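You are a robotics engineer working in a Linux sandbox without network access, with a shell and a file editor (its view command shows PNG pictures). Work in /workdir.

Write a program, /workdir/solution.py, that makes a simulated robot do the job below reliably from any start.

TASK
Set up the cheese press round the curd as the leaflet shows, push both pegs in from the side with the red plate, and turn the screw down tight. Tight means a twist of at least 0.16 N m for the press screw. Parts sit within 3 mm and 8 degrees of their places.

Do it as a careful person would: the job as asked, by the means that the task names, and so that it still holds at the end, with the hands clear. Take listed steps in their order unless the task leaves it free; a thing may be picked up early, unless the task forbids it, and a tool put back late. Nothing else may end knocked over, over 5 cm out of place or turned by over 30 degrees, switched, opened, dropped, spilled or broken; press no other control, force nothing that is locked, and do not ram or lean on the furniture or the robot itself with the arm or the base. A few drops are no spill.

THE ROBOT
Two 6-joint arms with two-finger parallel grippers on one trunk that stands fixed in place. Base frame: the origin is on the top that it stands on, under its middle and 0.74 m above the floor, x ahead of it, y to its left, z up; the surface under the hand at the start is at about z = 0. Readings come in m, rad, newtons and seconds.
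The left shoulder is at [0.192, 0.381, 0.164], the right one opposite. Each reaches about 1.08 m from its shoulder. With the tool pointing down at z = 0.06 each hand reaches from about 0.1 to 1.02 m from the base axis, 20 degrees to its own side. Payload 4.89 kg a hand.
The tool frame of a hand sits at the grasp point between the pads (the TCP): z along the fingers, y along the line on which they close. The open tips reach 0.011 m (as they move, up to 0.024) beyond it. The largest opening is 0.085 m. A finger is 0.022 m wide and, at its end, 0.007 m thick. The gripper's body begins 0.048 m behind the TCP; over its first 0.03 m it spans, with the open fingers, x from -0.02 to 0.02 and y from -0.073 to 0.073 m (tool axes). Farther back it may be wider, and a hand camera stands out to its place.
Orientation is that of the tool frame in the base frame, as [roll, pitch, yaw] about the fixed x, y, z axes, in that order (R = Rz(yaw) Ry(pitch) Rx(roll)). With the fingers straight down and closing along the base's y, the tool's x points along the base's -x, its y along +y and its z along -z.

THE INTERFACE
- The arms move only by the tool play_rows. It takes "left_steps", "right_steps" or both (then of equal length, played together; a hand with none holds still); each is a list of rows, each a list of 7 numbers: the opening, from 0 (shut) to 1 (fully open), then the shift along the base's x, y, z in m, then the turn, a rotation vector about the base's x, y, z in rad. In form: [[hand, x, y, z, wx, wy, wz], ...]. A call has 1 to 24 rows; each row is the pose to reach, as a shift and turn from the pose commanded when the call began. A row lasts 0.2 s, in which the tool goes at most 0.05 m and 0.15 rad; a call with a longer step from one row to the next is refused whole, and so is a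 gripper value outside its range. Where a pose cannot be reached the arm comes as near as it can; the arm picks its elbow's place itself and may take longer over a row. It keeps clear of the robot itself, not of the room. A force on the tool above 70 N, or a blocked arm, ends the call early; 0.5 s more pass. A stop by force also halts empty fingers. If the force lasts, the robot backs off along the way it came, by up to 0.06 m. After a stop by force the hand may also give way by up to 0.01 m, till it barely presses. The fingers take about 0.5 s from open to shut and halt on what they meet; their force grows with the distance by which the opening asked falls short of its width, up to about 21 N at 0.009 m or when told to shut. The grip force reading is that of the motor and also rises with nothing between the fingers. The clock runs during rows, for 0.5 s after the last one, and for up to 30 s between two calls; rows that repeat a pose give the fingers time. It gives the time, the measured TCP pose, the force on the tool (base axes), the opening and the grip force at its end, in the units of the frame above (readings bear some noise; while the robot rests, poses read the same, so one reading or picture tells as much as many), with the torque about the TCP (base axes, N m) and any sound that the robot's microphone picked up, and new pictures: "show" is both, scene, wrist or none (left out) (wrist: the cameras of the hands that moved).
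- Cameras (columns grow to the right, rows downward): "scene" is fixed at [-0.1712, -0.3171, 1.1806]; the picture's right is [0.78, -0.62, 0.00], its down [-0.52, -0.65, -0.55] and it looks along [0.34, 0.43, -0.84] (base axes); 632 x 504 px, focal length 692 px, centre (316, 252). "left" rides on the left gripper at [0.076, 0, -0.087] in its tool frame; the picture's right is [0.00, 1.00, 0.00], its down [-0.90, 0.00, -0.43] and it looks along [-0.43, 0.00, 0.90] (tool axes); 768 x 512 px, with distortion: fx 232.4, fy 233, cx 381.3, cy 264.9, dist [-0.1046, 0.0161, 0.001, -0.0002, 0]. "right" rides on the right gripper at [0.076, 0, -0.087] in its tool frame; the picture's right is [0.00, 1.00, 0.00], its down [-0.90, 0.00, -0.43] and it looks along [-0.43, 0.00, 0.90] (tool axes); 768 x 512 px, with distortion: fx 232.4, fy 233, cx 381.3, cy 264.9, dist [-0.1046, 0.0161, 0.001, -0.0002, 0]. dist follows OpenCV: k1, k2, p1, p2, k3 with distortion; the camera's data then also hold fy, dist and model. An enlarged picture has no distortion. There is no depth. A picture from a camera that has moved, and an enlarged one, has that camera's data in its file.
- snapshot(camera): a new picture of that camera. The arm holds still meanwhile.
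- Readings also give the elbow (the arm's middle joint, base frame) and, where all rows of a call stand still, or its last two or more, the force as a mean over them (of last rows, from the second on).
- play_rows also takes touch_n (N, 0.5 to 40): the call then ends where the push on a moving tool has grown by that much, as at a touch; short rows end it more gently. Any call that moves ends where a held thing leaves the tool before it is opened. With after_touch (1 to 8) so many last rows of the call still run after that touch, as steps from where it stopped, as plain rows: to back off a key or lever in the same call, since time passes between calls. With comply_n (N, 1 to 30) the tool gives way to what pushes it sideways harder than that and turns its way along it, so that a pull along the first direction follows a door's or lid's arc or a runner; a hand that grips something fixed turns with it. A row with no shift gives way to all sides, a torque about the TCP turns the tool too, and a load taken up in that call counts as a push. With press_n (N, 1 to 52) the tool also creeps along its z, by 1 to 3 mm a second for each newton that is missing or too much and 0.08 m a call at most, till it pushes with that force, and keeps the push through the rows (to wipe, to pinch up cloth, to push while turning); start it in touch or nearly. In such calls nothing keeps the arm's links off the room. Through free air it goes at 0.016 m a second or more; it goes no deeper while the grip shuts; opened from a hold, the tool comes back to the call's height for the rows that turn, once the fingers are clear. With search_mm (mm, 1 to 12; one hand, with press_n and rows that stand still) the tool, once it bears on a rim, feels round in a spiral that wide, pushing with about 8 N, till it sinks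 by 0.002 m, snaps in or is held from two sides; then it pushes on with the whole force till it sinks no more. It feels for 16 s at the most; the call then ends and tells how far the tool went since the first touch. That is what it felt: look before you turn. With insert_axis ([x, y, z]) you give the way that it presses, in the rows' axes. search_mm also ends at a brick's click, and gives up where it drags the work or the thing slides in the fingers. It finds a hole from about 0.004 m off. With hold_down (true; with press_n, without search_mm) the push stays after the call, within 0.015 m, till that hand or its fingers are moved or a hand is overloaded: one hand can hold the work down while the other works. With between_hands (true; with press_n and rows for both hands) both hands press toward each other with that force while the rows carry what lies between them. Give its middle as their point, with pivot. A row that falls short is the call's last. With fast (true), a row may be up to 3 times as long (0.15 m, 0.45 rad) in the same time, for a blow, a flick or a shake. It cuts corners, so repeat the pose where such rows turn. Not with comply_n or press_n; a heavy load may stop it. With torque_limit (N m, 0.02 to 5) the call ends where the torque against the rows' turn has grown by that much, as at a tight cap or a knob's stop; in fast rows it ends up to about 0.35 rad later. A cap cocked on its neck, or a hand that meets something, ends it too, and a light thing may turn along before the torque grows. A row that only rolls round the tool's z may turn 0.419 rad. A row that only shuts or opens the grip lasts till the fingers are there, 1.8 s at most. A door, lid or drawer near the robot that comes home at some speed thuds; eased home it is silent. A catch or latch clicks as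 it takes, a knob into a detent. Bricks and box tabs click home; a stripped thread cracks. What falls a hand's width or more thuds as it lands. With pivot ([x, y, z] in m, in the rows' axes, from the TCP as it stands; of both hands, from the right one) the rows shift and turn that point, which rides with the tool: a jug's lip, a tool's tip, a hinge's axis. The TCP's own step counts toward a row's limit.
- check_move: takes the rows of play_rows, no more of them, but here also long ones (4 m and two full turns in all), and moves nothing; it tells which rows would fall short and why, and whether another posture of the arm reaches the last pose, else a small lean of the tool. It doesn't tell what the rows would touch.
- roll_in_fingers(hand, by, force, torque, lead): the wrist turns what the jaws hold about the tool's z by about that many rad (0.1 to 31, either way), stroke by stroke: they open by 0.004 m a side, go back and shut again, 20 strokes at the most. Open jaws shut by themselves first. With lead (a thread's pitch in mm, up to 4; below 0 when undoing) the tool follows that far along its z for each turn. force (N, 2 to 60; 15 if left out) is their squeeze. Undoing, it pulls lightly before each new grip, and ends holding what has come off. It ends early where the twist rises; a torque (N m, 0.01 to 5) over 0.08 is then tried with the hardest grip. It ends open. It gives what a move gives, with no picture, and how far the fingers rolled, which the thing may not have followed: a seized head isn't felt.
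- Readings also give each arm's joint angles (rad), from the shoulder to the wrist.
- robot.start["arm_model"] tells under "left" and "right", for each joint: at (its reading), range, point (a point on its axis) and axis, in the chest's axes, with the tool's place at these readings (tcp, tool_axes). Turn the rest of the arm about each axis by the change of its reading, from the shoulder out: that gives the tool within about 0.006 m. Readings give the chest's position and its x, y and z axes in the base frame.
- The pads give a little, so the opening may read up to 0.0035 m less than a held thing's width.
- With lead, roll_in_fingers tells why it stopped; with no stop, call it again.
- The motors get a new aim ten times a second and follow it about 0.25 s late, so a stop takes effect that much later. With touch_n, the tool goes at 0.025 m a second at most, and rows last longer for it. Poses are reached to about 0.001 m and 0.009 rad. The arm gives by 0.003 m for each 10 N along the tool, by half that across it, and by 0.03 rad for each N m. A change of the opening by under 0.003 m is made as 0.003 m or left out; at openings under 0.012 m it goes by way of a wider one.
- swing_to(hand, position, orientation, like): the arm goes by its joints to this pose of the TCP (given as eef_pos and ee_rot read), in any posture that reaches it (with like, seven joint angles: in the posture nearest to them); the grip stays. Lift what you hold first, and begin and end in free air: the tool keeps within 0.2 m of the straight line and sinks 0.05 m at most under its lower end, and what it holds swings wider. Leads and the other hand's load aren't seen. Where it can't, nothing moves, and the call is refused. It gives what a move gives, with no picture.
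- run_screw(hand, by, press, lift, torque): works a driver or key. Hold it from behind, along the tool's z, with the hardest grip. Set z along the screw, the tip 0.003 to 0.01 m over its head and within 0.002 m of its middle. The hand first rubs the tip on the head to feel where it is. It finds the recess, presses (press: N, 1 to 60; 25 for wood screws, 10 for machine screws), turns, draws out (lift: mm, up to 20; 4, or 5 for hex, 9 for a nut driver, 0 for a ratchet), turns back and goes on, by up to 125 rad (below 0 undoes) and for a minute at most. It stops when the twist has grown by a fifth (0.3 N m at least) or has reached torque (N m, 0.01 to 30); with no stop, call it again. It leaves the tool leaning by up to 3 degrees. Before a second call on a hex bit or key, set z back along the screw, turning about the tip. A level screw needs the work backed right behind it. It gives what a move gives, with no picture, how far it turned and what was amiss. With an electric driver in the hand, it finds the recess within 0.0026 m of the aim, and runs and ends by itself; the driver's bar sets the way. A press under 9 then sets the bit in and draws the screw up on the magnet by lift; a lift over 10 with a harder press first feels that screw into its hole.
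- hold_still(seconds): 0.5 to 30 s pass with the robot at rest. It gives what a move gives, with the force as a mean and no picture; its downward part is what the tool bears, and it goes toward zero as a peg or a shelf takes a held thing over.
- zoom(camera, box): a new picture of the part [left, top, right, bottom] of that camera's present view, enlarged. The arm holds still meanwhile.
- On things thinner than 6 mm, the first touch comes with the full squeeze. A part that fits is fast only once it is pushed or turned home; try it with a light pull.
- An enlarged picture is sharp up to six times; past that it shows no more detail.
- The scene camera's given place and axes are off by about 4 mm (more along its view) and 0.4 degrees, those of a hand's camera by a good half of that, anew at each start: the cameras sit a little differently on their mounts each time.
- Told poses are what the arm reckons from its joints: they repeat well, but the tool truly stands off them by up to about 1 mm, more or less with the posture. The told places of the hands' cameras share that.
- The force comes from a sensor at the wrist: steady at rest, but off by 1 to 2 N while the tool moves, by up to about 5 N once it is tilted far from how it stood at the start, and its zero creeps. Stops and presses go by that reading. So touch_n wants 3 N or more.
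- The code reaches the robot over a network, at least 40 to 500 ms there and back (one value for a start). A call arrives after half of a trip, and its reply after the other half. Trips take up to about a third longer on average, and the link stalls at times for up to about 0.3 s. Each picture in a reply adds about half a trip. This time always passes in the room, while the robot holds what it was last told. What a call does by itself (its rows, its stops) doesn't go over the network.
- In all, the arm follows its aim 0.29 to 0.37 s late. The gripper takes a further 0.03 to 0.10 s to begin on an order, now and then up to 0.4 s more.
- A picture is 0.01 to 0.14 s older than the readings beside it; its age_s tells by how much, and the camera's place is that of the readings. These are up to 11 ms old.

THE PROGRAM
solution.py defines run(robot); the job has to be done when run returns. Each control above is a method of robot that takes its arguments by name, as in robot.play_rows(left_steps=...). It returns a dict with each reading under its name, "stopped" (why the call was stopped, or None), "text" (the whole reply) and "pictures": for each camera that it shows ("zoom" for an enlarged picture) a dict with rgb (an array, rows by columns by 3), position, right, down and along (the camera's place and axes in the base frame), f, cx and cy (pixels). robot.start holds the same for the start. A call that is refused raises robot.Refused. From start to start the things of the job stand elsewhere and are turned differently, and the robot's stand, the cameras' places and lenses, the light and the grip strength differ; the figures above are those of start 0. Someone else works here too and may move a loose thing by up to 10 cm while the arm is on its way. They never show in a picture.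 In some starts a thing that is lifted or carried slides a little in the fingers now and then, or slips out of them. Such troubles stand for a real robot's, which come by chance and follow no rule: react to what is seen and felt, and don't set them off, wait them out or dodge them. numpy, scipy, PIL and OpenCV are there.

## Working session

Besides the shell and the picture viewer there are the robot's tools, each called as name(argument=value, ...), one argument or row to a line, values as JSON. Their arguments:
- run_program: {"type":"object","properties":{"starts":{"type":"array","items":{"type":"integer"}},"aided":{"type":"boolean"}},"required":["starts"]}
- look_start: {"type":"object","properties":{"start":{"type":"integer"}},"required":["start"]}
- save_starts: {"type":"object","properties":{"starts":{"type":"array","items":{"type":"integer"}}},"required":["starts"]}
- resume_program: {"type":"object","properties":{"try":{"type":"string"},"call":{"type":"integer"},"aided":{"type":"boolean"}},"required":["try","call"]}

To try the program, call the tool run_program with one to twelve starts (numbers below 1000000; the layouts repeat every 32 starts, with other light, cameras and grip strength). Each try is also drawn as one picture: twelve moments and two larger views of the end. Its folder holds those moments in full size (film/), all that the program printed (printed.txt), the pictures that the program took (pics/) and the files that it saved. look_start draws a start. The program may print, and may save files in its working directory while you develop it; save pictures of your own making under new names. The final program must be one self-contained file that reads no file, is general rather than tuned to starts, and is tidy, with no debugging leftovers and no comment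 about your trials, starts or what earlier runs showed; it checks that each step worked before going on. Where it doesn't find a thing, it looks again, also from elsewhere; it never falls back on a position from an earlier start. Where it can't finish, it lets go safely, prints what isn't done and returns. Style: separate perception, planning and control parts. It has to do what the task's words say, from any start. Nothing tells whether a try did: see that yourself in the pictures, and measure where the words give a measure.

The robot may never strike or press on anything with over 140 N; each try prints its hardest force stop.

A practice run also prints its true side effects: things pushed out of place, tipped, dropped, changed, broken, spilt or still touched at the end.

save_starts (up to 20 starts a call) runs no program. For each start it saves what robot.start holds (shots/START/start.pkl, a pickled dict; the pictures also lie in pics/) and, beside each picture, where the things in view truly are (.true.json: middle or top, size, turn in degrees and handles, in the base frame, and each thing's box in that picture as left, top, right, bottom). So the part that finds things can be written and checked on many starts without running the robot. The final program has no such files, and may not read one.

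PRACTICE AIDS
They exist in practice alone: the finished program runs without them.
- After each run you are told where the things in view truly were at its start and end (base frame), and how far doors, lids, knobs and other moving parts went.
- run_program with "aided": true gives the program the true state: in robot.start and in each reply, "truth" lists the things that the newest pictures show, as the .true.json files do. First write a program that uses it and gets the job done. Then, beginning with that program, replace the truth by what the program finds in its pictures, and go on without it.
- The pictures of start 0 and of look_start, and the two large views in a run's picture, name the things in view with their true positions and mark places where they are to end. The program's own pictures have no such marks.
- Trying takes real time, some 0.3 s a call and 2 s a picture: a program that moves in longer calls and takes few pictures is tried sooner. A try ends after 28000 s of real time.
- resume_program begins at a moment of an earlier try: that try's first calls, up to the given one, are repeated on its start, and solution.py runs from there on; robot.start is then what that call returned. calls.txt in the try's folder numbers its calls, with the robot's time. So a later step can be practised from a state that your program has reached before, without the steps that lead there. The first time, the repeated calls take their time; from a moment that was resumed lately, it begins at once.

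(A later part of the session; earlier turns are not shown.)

```bash
cd /workdir && ls -la . src dev runs && wc -l src/*.py dev/*.py
```

```text
.:
total 96
drwxr-xr-x  9 agent agent  4096 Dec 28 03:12 .
drwxr-xr-x 22 root  root   4096 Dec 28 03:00 ..
drwxr-xr-x  3 agent agent  4096 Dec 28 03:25 dev
drwxr-xr-x  2 agent agent  4096 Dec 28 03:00 pics
drwxr-xr-x  8 agent agent  4096 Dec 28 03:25 runs
drwxr-xr-x 22 agent agent  4096 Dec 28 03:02 shots
-rw-r--r--  1 agent agent 55719 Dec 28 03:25 solution.py
drwxr-xr-x  2 agent agent  4096 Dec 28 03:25 src
drwxr-xr-x  3 agent agent  4096 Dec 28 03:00 start0
drwxr-xr-x  2 agent agent  4096 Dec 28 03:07 viz

dev:
total 80
drwxr-xr-x 3 agent agent 4096 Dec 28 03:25 .
drwxr-xr-x 9 agent agent 4096 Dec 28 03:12 ..
drwxr-xr-x 2 agent agent 4096 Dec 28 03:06 __pycache__
-rw-r--r-- 1 agent agent  266 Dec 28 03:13 build.py
-rw-r--r-- 1 agent agent  457 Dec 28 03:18 cams2.pkl
-rw-r--r-- 1 agent agent 2246 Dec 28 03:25 devkit.py
-rw-r--r-- 1 agent agent 2687 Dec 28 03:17 dims.py
-rw-r--r-- 1 agent agent 1026 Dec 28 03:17 draw.py
-rw-r--r-- 1 agent agent 2423 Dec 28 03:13 exp1.py
-rw-r--r-- 1 agent agent 3004 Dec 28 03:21 exp2.py
-rw-r--r-- 1 agent agent 2108 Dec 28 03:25 exp3.py
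-rw-r--r-- 1 agent agent 1490 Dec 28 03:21 exphead.py
-rw-r--r-- 1 agent agent  943 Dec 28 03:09 kin_test.py
-rw-r--r-- 1 agent agent  210 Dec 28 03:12 load.py
-rw-r--r-- 1 agent agent 3356 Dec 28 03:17 measure.py
-rw-r--r-- 1 agent agent  596 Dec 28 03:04 mont.py
-rw-r--r-- 1 agent agent 2222 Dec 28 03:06 qlib.py
-rw-r--r-- 1 agent agent 2368 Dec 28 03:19 rz.py
-rw-r--r-- 1 agent agent 1148 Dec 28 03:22 t.py
-rw-r--r-- 1 agent agent  695 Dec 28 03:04 truth.py

runs:
total 32
drwxr-xr-x 8 agent agent 4096 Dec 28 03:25 .
drwxr-xr-x 9 agent agent 4096 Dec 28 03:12 ..
drwxr-xr-x 4 agent agent 4096 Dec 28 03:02 002_start0
drwxr-xr-x 4 agent agent 4096 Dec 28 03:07 003_start13
drwxr-xr-x 4 agent agent 4096 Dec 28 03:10 004_start2
drwxr-xr-x 4 agent agent 4096 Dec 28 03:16 005_start2
drwxr-xr-x 4 agent agent 4096 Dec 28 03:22 006_start13
drwxr-xr-x 4 agent agent 4096 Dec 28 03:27 007_start18

src:
total 80
drwxr-xr-x 2 agent agent  4096 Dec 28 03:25 .
drwxr-xr-x 9 agent agent  4096 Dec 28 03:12 ..
-rw-r--r-- 1 agent agent   330 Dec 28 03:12 00_head.py
-rw-r--r-- 1 agent agent  2264 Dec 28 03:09 10_geometry.py
-rw-r--r-- 1 agent agent 12131 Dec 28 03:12 20_solids.py
-rw-r--r-- 1 agent agent  4941 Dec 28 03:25 22_robot_shapes.py
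-rw-r--r-- 1 agent agent  2986 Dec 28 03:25 24_parts.py
-rw-r--r-- 1 agent agent  8940 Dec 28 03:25 30_camera.py
-rw-r--r-- 1 agent agent  2779 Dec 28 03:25 40_scene.py
-rw-r--r-- 1 agent agent  5081 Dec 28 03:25 50_kinematics.py
-rw-r--r-- 1 agent agent  5799 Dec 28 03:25 52_routes.py
-rw-r--r-- 1 agent agent  6092 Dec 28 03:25 60_arm.py
   11 src/00_head.py
   81 src/10_geometry.py
  248 src/20_solids.py
  100 src/22_robot_shapes.py
   46 src/24_parts.py
  172 src/30_camera.py
   62 src/40_scene.py
   85 src/50_kinematics.py
  114 src/52_routes.py
  135 src/60_arm.py
    7 dev/build.py
   39 dev/devkit.py
   32 dev/dims.py
   16 dev/draw.py
   47 dev/exp1.py
   54 dev/exp2.py
   28 dev/exp3.py
   31 dev/exphead.py
   14 dev/kin_test.py
    5 dev/load.py
   52 dev/measure.py
   12 dev/mont.py
   45 dev/qlib.py
   30 dev/rz.py
   18 dev/t.py
   15 dev/truth.py
 1499 total
```

```bash
cd /workdir && cat src/00_head.py src/10_geometry.py src/20_solids.py src/22_robot_shapes.py src/24_parts.py
```

```text
"""Assemble the cheese press round the curd, peg the beam and turn the screw down tight."""

import itertools
from collections import namedtuple
from functools import cached_property, lru_cache

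import cv2
import numpy as np
from scipy import ndimage
from scipy.spatial import cKDTree
from scipy.spatial.transform import Rotation
# ======================================================================================
# Geometry: poses are 4 x 4 matrices, lengths are metres
# ======================================================================================

MM = 0.001
X, Y, Z = np.eye(3)


def unit(v):
    v = np.asarray(v, float)
    return v / np.maximum(np.linalg.norm(v, axis=-1, keepdims=True), 1e-12)


def pose(rotation=None, position=(0.0, 0.0, 0.0)):
    T = np.eye(4)
    if rotation is not None:
        T[:3, :3] = rotation
    T[:3, 3] = position
    return T


def shift(*v):
    return pose(position=v[0] if len(v) == 1 else v)


def turn(axis, angle=1.0):
    return pose(cv2.Rodrigues(np.asarray(axis, float) * angle)[0])


def turn_about(point, rotvec):
    return shift(point) @ turn(rotvec) @ shift(-np.asarray(point))


def frame(origin, z, x):
    """The pose with this origin and z axis whose x axis lies as near to x as it can."""
    z = unit(z)
    y = np.cross(z, x)
    y = unit(y if np.linalg.norm(y) > 1e-6 else np.cross(z, np.roll(z, 1) + 0.1 * X))
    return pose(np.column_stack([np.cross(y, z), y, z]), origin)


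def inverse(T):
    return pose(T[:3, :3].T, -T[:3, :3].T @ T[:3, 3])


def apply(T, points):
    return np.asarray(points) @ T[:3, :3].T + T[:3, 3]


def rotvec_between(A, B):
    """The turn, in base axes, that takes the orientation of A to that of B."""
    return Rotation.from_matrix(B[:3, :3] @ A[:3, :3].T).as_rotvec()


def angle_between(a, b):
    return float(np.arctan2(np.linalg.norm(np.cross(a, b)), np.dot(a, b)))


def swing(a, b):
    """The shortest turn that takes direction a to direction b, as a rotation vector."""
    return unit(np.cross(a, b)) * angle_between(a, b)


def distance(A, B):
    return float(np.linalg.norm(A[:3, 3] - B[:3, 3]))


def blend(A, B, t):
    T = turn(rotvec_between(A, B), t) @ A
    T[:3, 3] = A[:3, 3] + t * (B[:3, 3] - A[:3, 3])
    return T


def line(A, B, step=0.01, angle_step=0.05):
    """Poses along the straight way from A (left out) to B."""
    n = max(1, int(np.ceil(max(distance(A, B) / step, np.linalg.norm(rotvec_between(A, B)) / angle_step))))
    return [blend(A, B, k / n) for k in range(1, n + 1)]


def wrap(angle):
    return (angle + np.pi) % (2 * np.pi) - np.pi
# ======================================================================================
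# Solids: the shapes that parts and grippers are modelled from
# ======================================================================================

Ridges = namedtuple("Ridges", "point tangent normal1 normal2 radius")
Outline = namedtuple("Outline", "point tangent normal weight")


def join(items):
    return type(items[0])(*[np.concatenate(field) for field in zip(*items)])


def spread(length, spacing, least=2):
    """Fractions spread evenly over a length."""
    n = max(least, int(round(length / spacing)))
    return (np.arange(n) + 0.5) / n


def straight_ridge(a, b, normal1, normal2, radius, spacing):
    a, b = np.asarray(a, float), np.asarray(b, float)
    t = 0.06 + 0.88 * spread(np.linalg.norm(b - a), spacing, 4)[:, None]
    same = np.ones_like(t)
    return Ridges(a + t * (b - a), same * unit(b - a), same * normal1, same * normal2, same[:, 0] * radius)


class Solid:
    """A shape in its own frame, which stands at `place` in the frame of its body."""

    def __init__(self, colour, place, low, high):
        self.colour = colour
        self.place = np.eye(4) if place is None else place
        self.unplace = inverse(self.place)
        self.low, self.high = np.asarray(low, float), np.asarray(high, float)

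    def depth(self, points):
        """Signed distance from the surface, negative inside."""
        return self.local_depth(apply(self.unplace, points))

    def placed(self, ridges):
        R = self.place[:3, :3].T
        return Ridges(apply(self.place, ridges.point), ridges.tangent @ R, ridges.normal1 @ R,
                      ridges.normal2 @ R, ridges.radius)

    def corners(self):
        return apply(self.place, list(itertools.product(*zip(self.low, self.high))))

    def limbs(self, eye, spacing):
        """Where a curved surface turns away from the eye."""
        return []


class Block(Solid):
    """A box with rounded edges, or with a bevel (inset, height) round its top."""

    def __init__(self, low, high, colour=None, radius=0.0, bevel=None, place=None):
        super().__init__(colour, place, low, high)
        self.middle, self.half = (self.low + self.high) / 2, (self.high - self.low) / 2
        self.radius, self.bevel = radius, bevel

    def local_depth(self, points):
        q = np.abs(points - self.middle) - self.half + self.radius
        outside = np.maximum(q, 0)
        d = (np.sqrt(np.einsum("...i,...i", outside, outside)) - self.radius
             + np.minimum(np.maximum(np.maximum(q[..., 0], q[..., 1]), q[..., 2]), 0))
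        if self.bevel:
            nz, nr = unit(self.bevel)
            side = np.maximum(q[..., 0], q[..., 1]) - self.radius
            d = np.maximum(d, nr * side + nz * (points[..., 2] - self.high[2] + self.bevel[1]))
        return d

    def ridges(self, spacing):
        found = []
        axes = np.eye(3)
        for i, s, t in itertools.product(range(3), (-1, 1), (-1, 1)):
            j, k = (i + 1) % 3, (i + 2) % 3
            n1, n2 = s * axes[j], t * axes[k]
            centre = self.middle + (n1 + n2) * (self.half - self.radius)
            reach = axes[i] * (self.half - self.radius)
            if self.bevel and (n1 + n2)[2] > 0:
                side = n1 + n2 - Z
                slope = unit(side * self.bevel[1] + Z * self.bevel[0])
                foot, brim = centre - Z * self.bevel[1], centre - side * self.bevel[0]
                short = reach - axes[i] * self.bevel[0]
                found += [straight_ridge(foot - reach, foot + reach, side, slope, 0, spacing),
                          straight_ridge(brim - short, brim + short, slope, Z, 0, spacing)]
            else:
                found.append(straight_ridge(centre - reach, centre + reach, n1, n2, self.radius, spacing))
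        return self.placed(join(found))

    def skin(self, spacing):
        points, normals = [], []
        for i, s in itertools.product(range(3), (-1, 1)):
            ticks = [self.low[a] + 2 * self.half[a] * spread(2 * self.half[a], spacing) for a in range(3)]
            ticks[i] = [self.middle[i] + s * self.half[i]]
            points.append(np.array(list(itertools.product(*ticks))))
            normals.append(np.tile(s * np.eye(3)[i], (len(points[-1]), 1)))
        return apply(self.place, np.vstack(points)), np.vstack(normals) @ self.place[:3, :3].T


class Lathe(Solid):
    """A solid of revolution about z. Its profile is a counter-clockwise loop of (r, z[, rounding])."""

    def __init__(self, profile, colour=None, place=None):
        self.start = np.array([v[:2] for v in profile], float)
        self.rounding = np.array([v[2] if len(v) > 2 else 0.0 for v in profile])
        self.step = np.roll(self.start, -1, 0) - self.start
        self.normal = unit(self.step[:, ::-1] * [1, -1])
        self.faces = np.flatnonzero(2 * self.start[:, 0] + self.step[:, 0] > 0)
        r = self.start[:, 0].max()
        super().__init__(colour, place, (-r, -r, self.start[:, 1].min()), (r, r, self.start[:, 1].max()))

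    def local_depth(self, points):
        r, z = np.hypot(points[..., 0], points[..., 1]), points[..., 2]
        nearest = np.full(r.shape, np.inf)
        inside = np.zeros(r.shape, bool)
        for i in self.faces:
            (dr, dz), pr, pz = self.step[i], r - self.start[i, 0], z - self.start[i, 1]
            t = np.clip((pr * dr + pz * dz) / (dr * dr + dz * dz), 0, 1)
            nearest = np.minimum(nearest, (pr - t * dr) ** 2 + (pz - t * dz) ** 2)
            if dz:
                inside ^= ((pz < 0) != (pz < dz)) & (pr < pz * dr / dz)
        return np.where(inside, -1, 1) * np.sqrt(nearest)

    @staticmethod
    def revolve(rz, angles):
        rz = np.broadcast_to(rz, (len(angles), 2))
        return np.column_stack([rz[:, 0] * np.cos(angles), rz[:, 0] * np.sin(angles), rz[:, 1]])

    def ridges(self, spacing):
        found = []
        for i in np.flatnonzero(self.start[:, 0] > 0):
            n1, n2, radius = self.normal[i - 1], self.normal[i], self.rounding[i]
            centre = self.start[i] - radius * (n1 + n2) / (1 + n1 @ n2)
            a = 2 * np.pi * spread(2 * np.pi * self.start[i, 0], spacing, 16)
            found.append(Ridges(self.revolve(centre, a), self.revolve((1, 0), a + np.pi / 2), self.revolve(n1, a),
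                                self.revolve(n2, a), np.full(len(a), radius)))
        return self.placed(join(found))

    def limbs(self, eye, spacing):
        eye = apply(self.unplace, eye)
        R = self.place[:3, :3].T
        found = []
        for i in self.faces:
            (r, z), (nr, nz), length = self.start[i], self.normal[i], np.linalg.norm(self.step[i])
            cosine = (nr * r - nz * (eye[2] - z)) / (nr * np.hypot(eye[0], eye[1]) + 1e-12)
            if nr > 0.3 and abs(cosine) < 0.95 and length > 3 * MM:
                rz = self.start[i] + (0.1 + 0.8 * spread(length, spacing / 2)[:, None]) * self.step[i]
                for sign in (-1, 1):
                    a = np.full(len(rz), np.arctan2(eye[1], eye[0]) + sign * np.arccos(cosine))
                    found.append(Outline(apply(self.place, self.revolve(rz, a)),
                                         self.revolve(unit(self.step[i]), a) @ R,
                                         self.revolve(self.normal[i], a) @ R, np.ones(len(a))))
        return found

    def skin(self, spacing):
        points, normals = [], []
        for i in self.faces:
            for k, t in enumerate(spread(np.linalg.norm(self.step[i]), spacing, 1)):
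                rz = self.start[i] + t * self.step[i]
                a = 2 * np.pi * spread(2 * np.pi * rz[0], spacing, 6) + k + i
                points.append(self.revolve(rz, a))
                normals.append(self.revolve(self.normal[i], a))
        return apply(self.place, np.vstack(points)), np.vstack(normals) @ self.place[:3, :3].T


def cylinder(radius, low, high, colour=None, rounding=0.0, place=None):
    return Lathe([(0, low), (radius, low, rounding), (radius, high, rounding), (0, high)], colour, place)


class Body:
    """Solids joined together, less the holes cut from them."""

    def __init__(self, solids, holes=(), spacing=3 * MM):
        self.solids, self.holes, self.spacing = list(solids), list(holes), spacing
        corners = np.vstack([s.corners() for s in self.solids])
        self.low, self.high = corners.min(0), corners.max(0)
        self.middle = (self.low + self.high) / 2
        self.radius = np.linalg.norm(self.high - self.middle)

    def depth(self, points, within=np.inf):
        """Signed distance of points; beyond `within` it is only a lower bound."""
        points = np.asarray(points)
        gap = np.maximum(np.abs(points - self.middle) - (self.high - self.middle), 0)
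        d = np.sqrt(np.einsum("...i,...i", gap, gap))
        near = d <= within
        if near.any():
            p = points[near]
            exact = np.min([s.depth(p) for s in self.solids], axis=0)
            for hole in self.holes:
                exact = np.maximum(exact, -hole.depth(p))
            d[near] = exact
        return d

    @cached_property
    def ridges(self):
        found = [s.ridges(self.spacing) for s in self.solids]
        for hole in self.holes:
            rim = hole.ridges(self.spacing / 2)
            mouth = np.abs(np.min([s.depth(rim.point) for s in self.solids], axis=0)) < 0.2 * MM
            rim = Ridges(*[field[mouth] for field in rim])
            opens1 = (np.min([s.depth(rim.point + MM * rim.normal1) for s in self.solids], axis=0) > 0.5 * MM)[:, None]
            found.append(rim._replace(normal1=np.where(opens1, rim.normal1, -rim.normal1),
                                      normal2=np.where(opens1, -rim.normal2, rim.normal2)))
        return join(found)

    def outline(self, eye):
        """The edges that may show to an eye at this place, hidden or not."""
        r = self.ridges
        sight = unit(eye - r.point)
        facing1, facing2 = np.sum(r.normal1 * sight, 1) > 0, np.sum(r.normal2 * sight, 1) > 0
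        crest = unit(r.normal1 + r.normal2)
        across = unit(np.cross(r.tangent, sight))
        across *= np.sign(np.sum(across * crest, 1))[:, None]
        contour = facing1 != facing2
        normal = np.where(contour[:, None], across, crest)
        weight = np.where(contour, 1.0, np.where(r.radius > 0, 0.05, 0.6))
        keep = facing1 | facing2
        found = Outline((r.point + r.radius[:, None] * normal)[keep], r.tangent[keep], normal[keep], weight[keep])
        return join([found] + [limb for s in self.solids for limb in s.limbs(eye, self.spacing)])

    def skin(self, spacing):
        """Points on the outside, with their normals and colours."""
        points, normals, colours = [], [], []
        for s in self.solids:
            p, n = s.skin(spacing)
            outside = (self.depth(p + 0.6 * MM * n) > 0.3 * MM) & (self.depth(p) < 1.2 * MM)
            points.append(p[outside])
            normals.append(n[outside])
            colours += [s.colour] * int(outside.sum())
        return np.vstack(points), np.vstack(normals), np.array(colours)


def hidden(points, eye, things):
    """Which points are screened from the eye by one of the (body, pose) things."""
    reach = np.linalg.norm(eye - points, axis=1)
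    sight = (eye - points) / reach[:, None]
    steps = np.concatenate([0.5 * MM * 1.15 ** np.arange(28), np.arange(0.025, 0.2, 0.004), np.arange(0.2, 0.7, 0.012)])
    slack = np.minimum(0.015 * steps, MM) - 0.1 * MM
    screened = np.zeros(len(points), bool)
    for body, T in things:
        to_middle = apply(T, body.middle) - points
        along = np.clip(np.sum(to_middle * sight, 1), 0, reach)
        rays = np.flatnonzero(~screened & (np.linalg.norm(to_middle - along[:, None] * sight, axis=1) < body.radius))
        ray, step = np.nonzero((np.abs(steps - along[rays, None]) < body.radius) & (steps < reach[rays, None] - 0.015))
        ray = rays[ray]
        samples = apply(inverse(T), points[ray] + steps[step, None] * sight[ray])
        screened[ray[body.depth(samples, MM) < slack[step]]] = True
    return screened
# ======================================================================================
# The robot's own shape
# ======================================================================================

FULL_GAP = 0.0853
CAMERA_MOUNT = frame((0.0756, 0, -0.087), (-0.4307, 0, 0.9025), Y)
TOOL_DOWN = frame((0, 0, 0), -Z, -X)


def finger_reach(gap):
    """How far the finger tips stand beyond the tool's origin at an opening."""
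    return 0.011 - 0.044 + np.sqrt(0.0575 ** 2 - (0.037 - (FULL_GAP - gap) / 2) ** 2)


def bar(a, b, width, thickness):
    """A link of the gripper, between two points (y, z) of the tool frame."""
    a, b = np.array([0, *a]), np.array([0, *b])
    half = np.array([width, thickness, thickness]) / 2
    return Block(-half, half + np.linalg.norm(b - a) * Z, radius=0.45 * thickness, place=frame(a, b - a, X))


def finger_pads(gap):
    y, tip = gap / 2, finger_reach(gap)
    return [Block((-0.011, y, tip - 0.038), (0.011, y + 0.0073, tip), place=turn(Z, a)) for a in (0, np.pi)]


@lru_cache(None)
def gripper_body(gap_mm):
    """The gripper in the tool frame, for an opening in whole millimetres."""
    gap = gap_mm * MM
    y, tip, shut = gap / 2, finger_reach(gap), 1 - gap / FULL_GAP
    solids = finger_pads(gap)
    elbow = (0.063 - 0.012 * shut ** 1.5, -0.088 + 0.024 * shut)
    for a in (0, np.pi):
        solids.append(Block((-0.008, y + 0.007, tip - 0.045), (0.008, y + 0.0138, tip - 0.0065), place=turn(Z, a)))
    for s in (-1, 1):
        inner, outer = (s * (y + 0.0075), tip - 0.043), (s * (y + 0.026), tip - 0.051)
        solids += [bar(inner, (s * 0.013, -0.078), 0.036, 0.012), bar(inner, outer, 0.026, 0.012),
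                   bar(outer, (s * elbow[0], elbow[1]), 0.027, 0.013)]
    solids += [Block((-0.017, -0.022, -0.075), (0.017, 0.022, -0.049)),
               Block((-0.02, -0.05, -0.095), (0.02, 0.05, -0.066), radius=0.012)]
    return Body(solids)


def spheres_in(block):
    """Spheres (x, y, z, radius) that fill a block."""
    radius = block.half.min()
    ticks = [np.linspace(lo + radius, hi - radius, int(np.ceil((hi - lo - 2 * radius) / (1.9 * radius) - 0.01)) + 1)
             for lo, hi in zip(block.low, block.high)]
    centres = apply(block.place, list(itertools.product(*ticks)))
    return np.column_stack([centres, np.full(len(centres), radius)])


@lru_cache(None)
def hand_spheres(gap_mm):
    """Rows of (x, y, z, radius, margin) that stand for the gripper and its camera."""
    solids = gripper_body(gap_mm).solids
    corners = np.vstack([pad.corners() for pad in solids[:2]])
    groups = [(np.column_stack([corners, np.zeros(len(corners))]), MM),
              (np.vstack([spheres_in(s) for s in solids[:4]]), 1.2 * MM),
              (np.vstack([spheres_in(s) for s in solids[4:]]), 3 * MM),
              (np.array([[0, 0, -0.105, 0.04], [0, 0, -0.135, 0.043], [-0.042, 0, -0.105, 0.022],
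                         [0.05, 0, -0.11, 0.02], [0.082, -0.01, -0.099, 0.024], [0.082, 0.01, -0.099, 0.024]]), 8 * MM)]
    return np.vstack([np.column_stack([rows, np.full(len(rows), margin)]) for rows, margin in groups])


def arm_capsules(kinematics, q):
    """The arm's links as (start, end, radius), from the shoulder to the wrist, for rows of joint angles."""
    c = kinematics.chain(q)
    side, link, elbow, wrist, knuckle = (c[k] for k in ("side", "link", "elbow", "wrist", "knuckle"))
    base, tool_z = kinematics.base + 0 * side, c["tool"][:, :3, 2]
    offset = kinematics.shoulder_offset * side
    return [(base + 0.05 * side, base + 0.158 * side, 0.062), (base + offset, elbow + offset, 0.052),
            (elbow + 0.02 * side, elbow + 0.155 * side, 0.06), (elbow, wrist, 0.042),
            (wrist - 0.015 * side, wrist + 0.11 * side, 0.042), (knuckle - 0.11 * link, knuckle, 0.042),
            (knuckle - 0.02 * tool_z, knuckle + 0.085 * tool_z, 0.042)]


def stand_capsules(bases):
    """What of the robot never moves: the arms' columns and the camera pole between them."""
    found = [((0, 0, 0), (0, 0, 0.03), 0.05), ((-0.08, 0, 0.075), (0.025, 0, 0.075), 0.035),
             ((-0.01, 0, 0.08), (-0.2, 0, 0.9), 0.025)]
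    for base in bases:
        found += [(base * [1, 1, 0], base * [1, 1, 0.1], 0.078), (base * [1, 1, 0.3], base + 0.012 * Z, 0.062)]
    return [Capsule(*c) for c in found]


class Capsule:
    """A round-ended rod in the base frame; it screens and collides like a body."""

    def __init__(self, start, end, thickness):
        self.start, self.span = np.ravel(start).astype(float), np.ravel(end) - np.ravel(start)
        self.thickness = thickness
        self.middle = self.start + self.span / 2
        self.radius = np.linalg.norm(self.span) / 2 + thickness

    def depth(self, points, within=None):
        p = points - self.start
        p = p - np.clip(p @ self.span / (self.span @ self.span), 0, 1)[..., None] * self.span
        return np.sqrt(np.einsum("...i,...i", p, p)) - self.thickness
# ======================================================================================
# The kit: each part's shape in millimetres, with z up as it stands in the finished press
# ======================================================================================


def profile(colour, *vertices, place=None):
    return Lathe([tuple(MM * v for v in vertex) for vertex in vertices], colour, place)


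def plank(half_x, half_y, low, high, colour="wood", x=0.0, y=0.0, radius=0.0, bevel=None):
    return Block(MM * np.array([x - half_x, y - half_y, low]), MM * np.array([x + half_x, y + half_y, high]),
                 colour, MM * radius, bevel and tuple(MM * v for v in bevel))


BASE_TOP, POST_SPAN = 0.036, 0.088
POST_FOOT, POST_SHOULDER, POST_HOLE, POST_LENGTH = 0.024, 0.143, 0.171, 0.191
BEAM_SIDE, NUT_TOP = 0.018, 0.0285
PEG_SHAFT, PEG_LENGTH = 0.045, 0.061
SCREW_THREAD, SCREW_LENGTH = 0.062, 0.088
Z_TO_Y = turn(X, -np.pi / 2)

BODIES = {
    "base": Body([plank(118, 68, 0, 36, radius=3), plank(40, 0.4, 6, 30, "red", y=-68),
                  profile("wood", (52, 36), (56.8, 36), (56, 40.8), (53.4, 40.8), (52, 38))],
                 [plank(9, 10.1, 11, 36, x=x) for x in (-88, 88)]),
    "dish": Body([profile("steel", (0, 0), (50, 0), (57, 24), (55.5, 24), (48.5, 2), (0, 2))]),
    "drainer": Body([profile("blue", (0, 0), (38, 0), (38, 17.8), (35.2, 17.8), (34.2, 15.6), (34.2, 5), (0, 5))]),
    "curd": Body([profile("cream", (0, 0), (28, 0, 3), (28, 36, 3), (0, 36))]),
    "hoop": Body([profile("white", (29.8, 0), (33.4, 0), (33.4, 51.8, 0.8), (29.8, 51.8))]),
    "follower": Body([profile("blue", (0, 0), (29.4, 0), (29.4, 10), (11, 10), (11, 30.5), (9.6, 33), (0, 33))]),
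    "block": Body([profile("brown", (0, 0), (20, 0), (19.7, 24, 2.5), (0, 24)),
                   profile("brass", (0, 24), (11, 24), (11, 25.6), (0, 25.6))]),
    "post": Body([plank(14, 15, 24, 143, radius=2), plank(8.7, 9.8, 0, 24), plank(9, 10, 143, 191, bevel=(1.9, 2.4))],
                 [profile(None, (0, -10), (4.1, -10), (4.1, 10), (0, 10), place=shift(POST_HOLE * Z) @ Z_TO_Y)]),
    "beam": Body([plank(112, 18, 0, 23.5, radius=2),
                  profile("brass", (6.4, 23.5), (14, 23.5), (14, 28.2), (7.8, 28.2), (6.4, 26.2))],
                 [plank(9.3, 10.3, 0, 23.5, x=x) for x in (-88, 88)]
                 + [profile(None, (0, -1), (6.3, -1), (6.3, 30), (0, 30))]),
    "peg": Body([profile("red", (0, 0), (2.1, 0), (3.8, 4.8), (3.8, 45), (7.8, 45), (7.8, 60.8, 1.2), (0, 60.8))],
                spacing=1.5 * MM),
    "screw": Body([profile("steel", (0, 0), (4.6, 0), (5.8, 2), (5.8, 62), (0, 62)),
                   profile("black", (0, 62), (9.8, 62), (9.8, 72), (0, 72)),
                   profile("black", (0, 72), (19, 72), (19, 88, 2), (0, 88))]
                  + [profile("black", (0, 72), (9.6, 72, 2), (9.6, 88, 2), (0, 88),
                             place=turn(Z, k * np.pi / 3) @ shift(0.016 * X)) for k in range(6)], spacing=2 * MM),
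}
```

```bash
cd /workdir && cat src/30_camera.py src/40_scene.py src/50_kinematics.py
```

```text
# ======================================================================================
# Perception: pictures, and fitting the models' edges to them
# ======================================================================================


class Camera:
    """Holds how the camera truly sits on its mount, as a correction of its told pose."""

    def __init__(self, doubt):
        self.correction = np.eye(4)
        self.doubt = np.asarray(doubt, float)


class View:
    """One picture with its camera, the tools' poses and the robot's shapes at that moment."""

    def __init__(self, picture, camera, tools=None, screens=(), told=None):
        self.rgb = np.ascontiguousarray(picture["rgb"], np.uint8)
        self.camera, self.tools, self.screens = camera, tools or {}, list(screens)
        self.told = frame(picture["position"], picture["along"], picture["right"]) if told is None else told
        self.focal = np.array([picture["f"], picture.get("fy", picture["f"])])
        self.centre = np.array([picture["cx"], picture["cy"]]) - 0.5
        self.dist = picture.get("dist")
        self.size = np.array(self.rgb.shape[1::-1])
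        self.levels = {}

    @property
    def pose(self):
        return self.told @ self.camera.correction

    @property
    def eye(self):
        return self.pose[:3, 3]

    def project(self, points):
        """Pixel positions of points; far outside the picture for those behind the camera."""
        p = apply(inverse(self.pose), points)
        xy = np.clip(p[..., :2] / np.maximum(p[..., 2:], 1e-6), -9, 9)
        if self.dist is not None:
            k1, k2, p1, p2, k3 = self.dist
            x, y = xy[..., 0], xy[..., 1]
            r2 = x * x + y * y
            gain = 1 + r2 * (k1 + r2 * (k2 + r2 * k3))
            xy = np.stack([x * gain + 2 * p1 * x * y + p2 * (r2 + 2 * x * x),
                           y * gain + p1 * (r2 + 2 * y * y) + 2 * p2 * x * y], -1)
        return np.where(p[..., 2:] > 0.01, xy * self.focal + self.centre, -1e4)

    def shows(self, pixels, border=2):
        return np.all((pixels >= border) & (pixels <= self.size - 1 - border), -1)

    def colours_at(self, pixels, blur):
        """Colours at an array of pixel positions, in the picture smoothed by about `blur` pixels."""
        level = max(0, int(round(2 * np.log2(max(blur, 0.7) / 0.7))))
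        if level not in self.levels:
            self.levels[level] = cv2.GaussianBlur(self.rgb.astype(np.float32), (0, 0), 0.7 * 2 ** (level / 2))
        return cv2.remap(self.levels[level], pixels.astype(np.float32), None, cv2.INTER_LINEAR,
                         borderMode=cv2.BORDER_REPLICATE)


class Guess:
    """A body's pose, in the base frame or in the frame of the tool that carries it.

    `doubt` holds the spreads of its shift and turn along the axes of `pivot`."""

    def __init__(self, body, T, doubt, pivot=None, carrier=None):
        self.body, self.T, self.carrier = body, T, carrier
        self.doubt = np.asarray(doubt, float)
        self.pivot = shift(apply(T, body.middle)) if pivot is None else pivot
        self.moved = np.zeros(6)
        self.support, self.seen = 0.0, 0.0

    def carried(self, view, T):
        return view.tools[self.carrier] @ T if self.carrier else T

    def move(self, step):
        self.T = self.pivot @ shift(step[:3]) @ turn(step[3:]) @ inverse(self.pivot) @ self.T
        self.pivot = self.pivot @ shift(step[:3])
        self.moved += step


Probes = namedtuple("Probes", "point slope weight scale offsets strength")


def probe_edges(view, body, T, screens, span):
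    """Look for edges in the picture, up to `span` to each side of the body's visible outline."""
    outline = body.outline(apply(inverse(T), view.eye))
    point, tangent, normal = apply(T, outline.point), outline.tangent @ T[:3, :3].T, outline.normal @ T[:3, :3].T
    keep = view.shows(view.project(point), 4)
    keep[keep] = ~hidden(point[keep] + 0.3 * MM * normal[keep], view.eye, [(body, T)] + screens)
    if keep.sum() < 4:
        return None
    point, tangent, weight = point[keep], tangent[keep], outline.weight[keep]
    pixel = view.project(point)
    motion = np.stack([(view.project(point + 1e-5 * axis) - pixel) / 1e-5 for axis in np.eye(3)], -1)
    along = np.einsum("nij,nj->ni", motion, tangent)
    across = unit(along)[:, ::-1] * [1, -1]
    slope = np.einsum("ni,nij->nj", across, motion)
    scale = np.linalg.norm(slope, axis=1)
    weight = weight * np.clip(np.linalg.norm(along, axis=1) / scale, 0, 1)

    reach = max(span * np.median(scale), 4.0)
    stride = max(reach / 24, 0.5)
    ticks = np.arange(-int(reach / stride) - 2, int(reach / stride) + 3) * stride
    rung = unit(along) * max(stride, min(0.4 * MM * np.median(scale), 2.5))
    profile = sum(view.colours_at((pixel + k * rung)[:, None] + ticks[:, None] * across[:, None], stride)
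                  for k in (-1, 0, 1)) / 3
    profile = np.log(profile + 25)
    change = (profile[:, 2:] - profile[:, :-2]) / (2 * stride) * max(stride, 1.0)
    bright = change.mean(-1)
    contrast = np.sqrt(bright ** 2 + 3 * np.sum((change - bright[..., None]) ** 2, -1))
    before, here, after = contrast[:, :-2], contrast[:, 1:-1], contrast[:, 2:]
    peaks = np.where((here > before) & (here >= after), here, 0)
    best = np.argsort(-peaks, axis=1)[:, :6]
    before, here, after, peaks = (np.take_along_axis(a, best, 1) for a in (before, here, after, peaks))
    offsets = ticks[2:-2][best] + stride * np.clip(0.5 * (after - before) / (2 * here - before - after + 1e-9), -1, 1)
    strength = peaks ** 2 / (peaks ** 2 + 0.025 ** 2) * np.sqrt(peaks / (peaks.max(1, keepdims=True) + 1e-9))
    return Probes(point, slope, weight, scale, offsets, strength)


def twist_slopes(probes, pivot):
    """How each probe's edge moves in the picture with a shift and turn along the pivot's axes."""
    lever = np.cross(probes.point - pivot[:3, 3], probes.slope)
    return np.hstack([probes.slope @ pivot[:3, :3], lever @ pivot[:3, :3]])


def fit_edges(guesses, views, scenery=(), spans=(6 * MM, 2.5 * MM, MM), cameras=()):
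    """Move the guesses (and correct the given cameras) till their edges meet those in the views.

    Each guess is left with `support`, the share of its outline that was found."""
    doubt = np.concatenate([g.doubt for g in guesses] + [c.doubt for c in cameras])
    corrected = np.zeros(6 * len(cameras))
    for span in spans:
        found, rows, owner = [], [], []
        for view, (i, guess) in itertools.product(views, enumerate(guesses)):
            screens = [(g.body, g.carried(view, g.T)) for g in guesses if g is not guess] + list(scenery) + view.screens
            probes = probe_edges(view, guess.body, guess.carried(view, guess.T), screens, span)
            if probes is not None:
                row = np.zeros((len(probes.point), len(doubt)))
                row[:, 6 * i:6 * i + 6] = twist_slopes(probes, guess.carried(view, guess.pivot))
                if view.camera in cameras:
                    column = 6 * (len(guesses) + cameras.index(view.camera))
                    row[:, column:column + 6] = -twist_slopes(probes, view.pose)
                found.append(probes)
                rows.append(row)
                owner += [i] * len(row)
        if not found:
            for guess in guesses:
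                guess.support = guess.seen = 0.0
            return guesses
        probes, slopes, owner = join(found), np.vstack(rows), np.array(owner)
        moved = np.concatenate([g.moved for g in guesses] + [corrected])
        noise = np.hypot(0.4 * MM * probes.scale, 1.0)
        step = np.zeros(len(doubt))
        for width in np.geomspace(0.6 * span, 0.15 * span, 14):
            sigma = np.maximum(width * probes.scale, 0.9)
            share = probes.strength * np.exp(-0.5 * ((probes.offsets - (slopes @ step)[:, None]) / sigma[:, None]) ** 2)
            total = share.sum(1)
            target = np.sum(share * probes.offsets, 1) / (total + 1e-12)
            weight = probes.weight * total / (total + 0.15) / (noise ** 2 + sigma ** 2)
            step = np.linalg.solve((slopes.T * weight) @ slopes + np.diag(doubt ** -2),
                                   slopes.T @ (weight * target) - moved * doubt ** -2)
        miss = np.abs(probes.offsets - (slopes @ step)[:, None]) / np.maximum(0.5 * MM * probes.scale, 1.2)[:, None]
        met = np.max(np.minimum(1.5 * probes.strength, 1) * np.exp(-0.5 * miss ** 4), 1)
        for i, guess in enumerate(guesses):
            guess.move(step[6 * i:6 * i + 6])
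            weight = probes.weight[owner == i]
            guess.seen = weight.sum()
            guess.support = float(weight @ met[owner == i] / (guess.seen + 5))
        corrected += step[6 * len(guesses):]
        for camera, change in zip(cameras, step[6 * len(guesses):].reshape(-1, 6)):
            camera.correction = camera.correction @ shift(change[:3]) @ turn(change[3:])
    return guesses
# ======================================================================================
# Perception: what is known of the table
# ======================================================================================


class Thing:
    """One part of the kit; T is its pose, or None while it is not known where it is."""

    def __init__(self, name, kind):
        self.name, self.kind, self.body = name, kind, BODIES[kind]
        self.T = None
        self.fitted = False

    @property
    def middle(self):
        return apply(self.T, self.body.middle)


class Scene:
    """The kit's parts, and a map of everything else that stands on the table."""

    LOW, HIGH, CELL = np.array([-0.1, -0.95, 0.0]), np.array([0.85, 0.95, 0.4]), 0.005

    def __init__(self, bases):
        self.things = {name: Thing(name, name.split()[0]) for name in (
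            "base", "dish", "drainer", "curd", "hoop", "follower", "block",
            "post 1", "post 2", "beam", "peg 1", "peg 2", "screw")}
        self.stand = stand_capsules(bases)
        self.table = 0.0
        self.shape = np.round((self.HIGH - self.LOW) / self.CELL).astype(int)
        self.clutter = None

    def __getitem__(self, name):
        return self.things[name]

    def known(self, ignore=()):
        return [t for t in self.things.values() if t.T is not None and t not in ignore]

    def scenery(self, ignore=()):
        return [(t.body, t.T) for t in self.known(ignore)]

    def set_clutter(self, heights):
        """Takes the height of the other things over each cell of the table."""
        solid = (np.arange(self.shape[2]) + 0.25) * self.CELL < heights[..., None]
        self.heights = heights
        self.clutter = (ndimage.distance_transform_edt(~solid) * self.CELL - self.CELL / 2).astype(np.float32)

    def distance(self, points, within, ignore=()):
        """How far points are from the clutter and the parts; only a lower bound beyond `within`."""
        flat = points.reshape(-1, 3)
        within = np.broadcast_to(within, points.shape[:-1]).ravel()
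        free = np.ones(len(flat))
        if self.clutter is not None:
            cells = (flat - self.LOW) / self.CELL - 0.5
            free = ndimage.map_coordinates(self.clutter, cells.T, order=1, mode="nearest").astype(float)
            free = np.where(flat[:, 0] < self.HIGH[0] - 0.1, np.maximum(free, flat[:, 2] - self.HIGH[2]), free)
        for thing in self.known(ignore):
            offset = flat - thing.middle
            near = np.flatnonzero(np.einsum("ij,ij->i", offset, offset) < (thing.body.radius + within) ** 2)
            if len(near):
                free[near] = np.minimum(free[near], thing.body.depth(apply(inverse(thing.T), flat[near]), within[near]))
        return free.reshape(points.shape[:-1])
# ======================================================================================
# Planning: kinematics
# ======================================================================================


class Kinematics:
    """Closed-form kinematics of one arm; the left arm is the mirror image of the right."""

    JOINTS = [0, 1, 3, 4, 5, 6]

    def __init__(self, model, chest):
        point = np.array(model["point"])[self.JOINTS] + chest
        axis = np.array(model["axis"])[self.JOINTS]
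        self.mirror = np.array([1.0, np.sign(axis[0, 2]), 1.0])
        self.limits = np.array(model["range"])[self.JOINTS] + [0.04, -0.04]
        self.base = point[0]
        across = axis[1] * self.mirror[1]
        self.shoulder_offset, self.elbow_offset, _, self.wrist_offset = (point[1:5] - self.base) @ across
        self.upper_arm = np.linalg.norm(np.cross(point[2] - point[1], across))
        self.forearm = np.linalg.norm(np.cross(point[3] - point[2], across))
        self.wrist = abs((point[5] - point[4]) @ axis[4])
        self.hand = abs((np.array(model["tcp"]) + chest - point[4]) @ axis[5])

    def chain(self, q):
        """For rows of joint angles: named points and directions of the arm, and the tool's poses."""
        q = np.atleast_2d(q)
        cos, sin = (lambda a: np.cos(a)[:, None]), (lambda a: np.sin(a)[:, None])
        out, side = cos(q[:, 0]) * X + sin(q[:, 0]) * Y, cos(q[:, 0]) * Y - sin(q[:, 0]) * X
        pitch, lean = q[:, 1] + q[:, 2] - q[:, 3], q[:, 4] - np.pi / 2
        link = cos(pitch) * out - sin(pitch) * Z
        tool_z = -cos(lean) * (sin(pitch) * out + cos(pitch) * Z) - sin(lean) * side
        tool_x = -cos(q[:, 5]) * link - sin(q[:, 5]) * np.cross(tool_z, link)
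        elbow = self.upper_arm * (sin(q[:, 1]) * out + cos(q[:, 1]) * Z)
        wrist = elbow + self.forearm * (sin(q[:, 1] + q[:, 2]) * out + cos(q[:, 1] + q[:, 2]) * Z)
        knuckle = wrist + self.wrist_offset * side + self.wrist * link
        side, link, tool_z, tool_x, elbow, wrist, knuckle = (
            v * self.mirror for v in (side, link, tool_z, tool_x, elbow, wrist, knuckle))
        T = np.tile(np.eye(4), (len(q), 1, 1))
        T[:, :3] = np.stack([tool_x, np.cross(tool_z, tool_x), tool_z, self.base + knuckle + self.hand * tool_z], -1)
        return dict(side=side, link=link, elbow=self.base + elbow, wrist=self.base + wrist,
                    knuckle=self.base + knuckle, tool=T)

    def forward(self, q):
        return self.chain(q)["tool"][0]

    def solve(self, poses):
        """Joint angles, elbow up, for one or more tool poses; NaN where there are none."""
        T = np.reshape(poses, (-1, 4, 4))
        tool_x, tool_z = T[:, :3, 0] * self.mirror, T[:, :3, 2] * self.mirror
        knuckle = (T[:, :3, 3] - self.base) * self.mirror - self.hand * tool_z
        dot = lambda a, b: np.sum(a * b, -1)
        with np.errstate(invalid="ignore", divide="ignore"):
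            pan = wrap(np.arctan2(knuckle[:, 1], knuckle[:, 0])
                       - np.arcsin(self.wrist_offset / np.hypot(knuckle[:, 0], knuckle[:, 1])))
            out = np.outer(np.cos(pan), X) + np.outer(np.sin(pan), Y)
            lean = np.arcsin(np.clip(-dot(tool_z, np.cross(Z, out)), -1, 1))
            pitch = np.arctan2(-dot(tool_z, out), -tool_z[:, 2])
            link = np.cos(pitch)[:, None] * out - np.outer(np.sin(pitch), Z)
            wrist = knuckle - self.wrist * link
            roll = np.arctan2(-dot(tool_x, np.cross(tool_z, link)), -dot(tool_x, link))
        q = self.from_polar(np.column_stack([pan, dot(wrist, out), wrist[:, 2], pitch, lean, roll]))
        return q if np.ndim(poses) == 3 else q[0]

    def to_polar(self, q):
        """A posture as pan, the wrist's reach and height, and the hand's pitch, lean and roll."""
        lengths, angles = np.array([self.upper_arm, self.forearm]), np.array([q[1], q[1] + q[2]])
        return np.array([q[0], lengths @ np.sin(angles), lengths @ np.cos(angles), q[1] + q[2] - q[3],
                         q[4] - np.pi / 2, q[5]])

    def from_polar(self, rows):
        pan, far, high, pitch, lean, roll = rows.T
        with np.errstate(invalid="ignore"):
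            elbow = np.arccos((far ** 2 + high ** 2 - self.upper_arm ** 2 - self.forearm ** 2)
                              / (2 * self.upper_arm * self.forearm))
            shoulder = np.arctan2(far, high) - np.arctan2(self.forearm * np.sin(elbow),
                                                          self.upper_arm + self.forearm * np.cos(elbow))
            q = np.column_stack([pan, shoulder, elbow, shoulder + elbow - pitch, lean + np.pi / 2, roll])
            usable = np.all((q > self.limits[:, 0]) & (q < self.limits[:, 1]), 1) & (elbow > 0.3) & (np.abs(lean) < 1.25)
        q[~usable] = np.nan
        return q

    def sweep(self, a, b):
        """Closely spaced joint angles from one polar posture to another."""
        travel = np.abs(b - a) @ [max(a[1], b[1]) + 0.2, 1, 1, 0.35, 0.35, 0.12]
        return self.from_polar(a + np.linspace(0, 1, int(travel / 0.012) + 2)[:, None] * (b - a))
```

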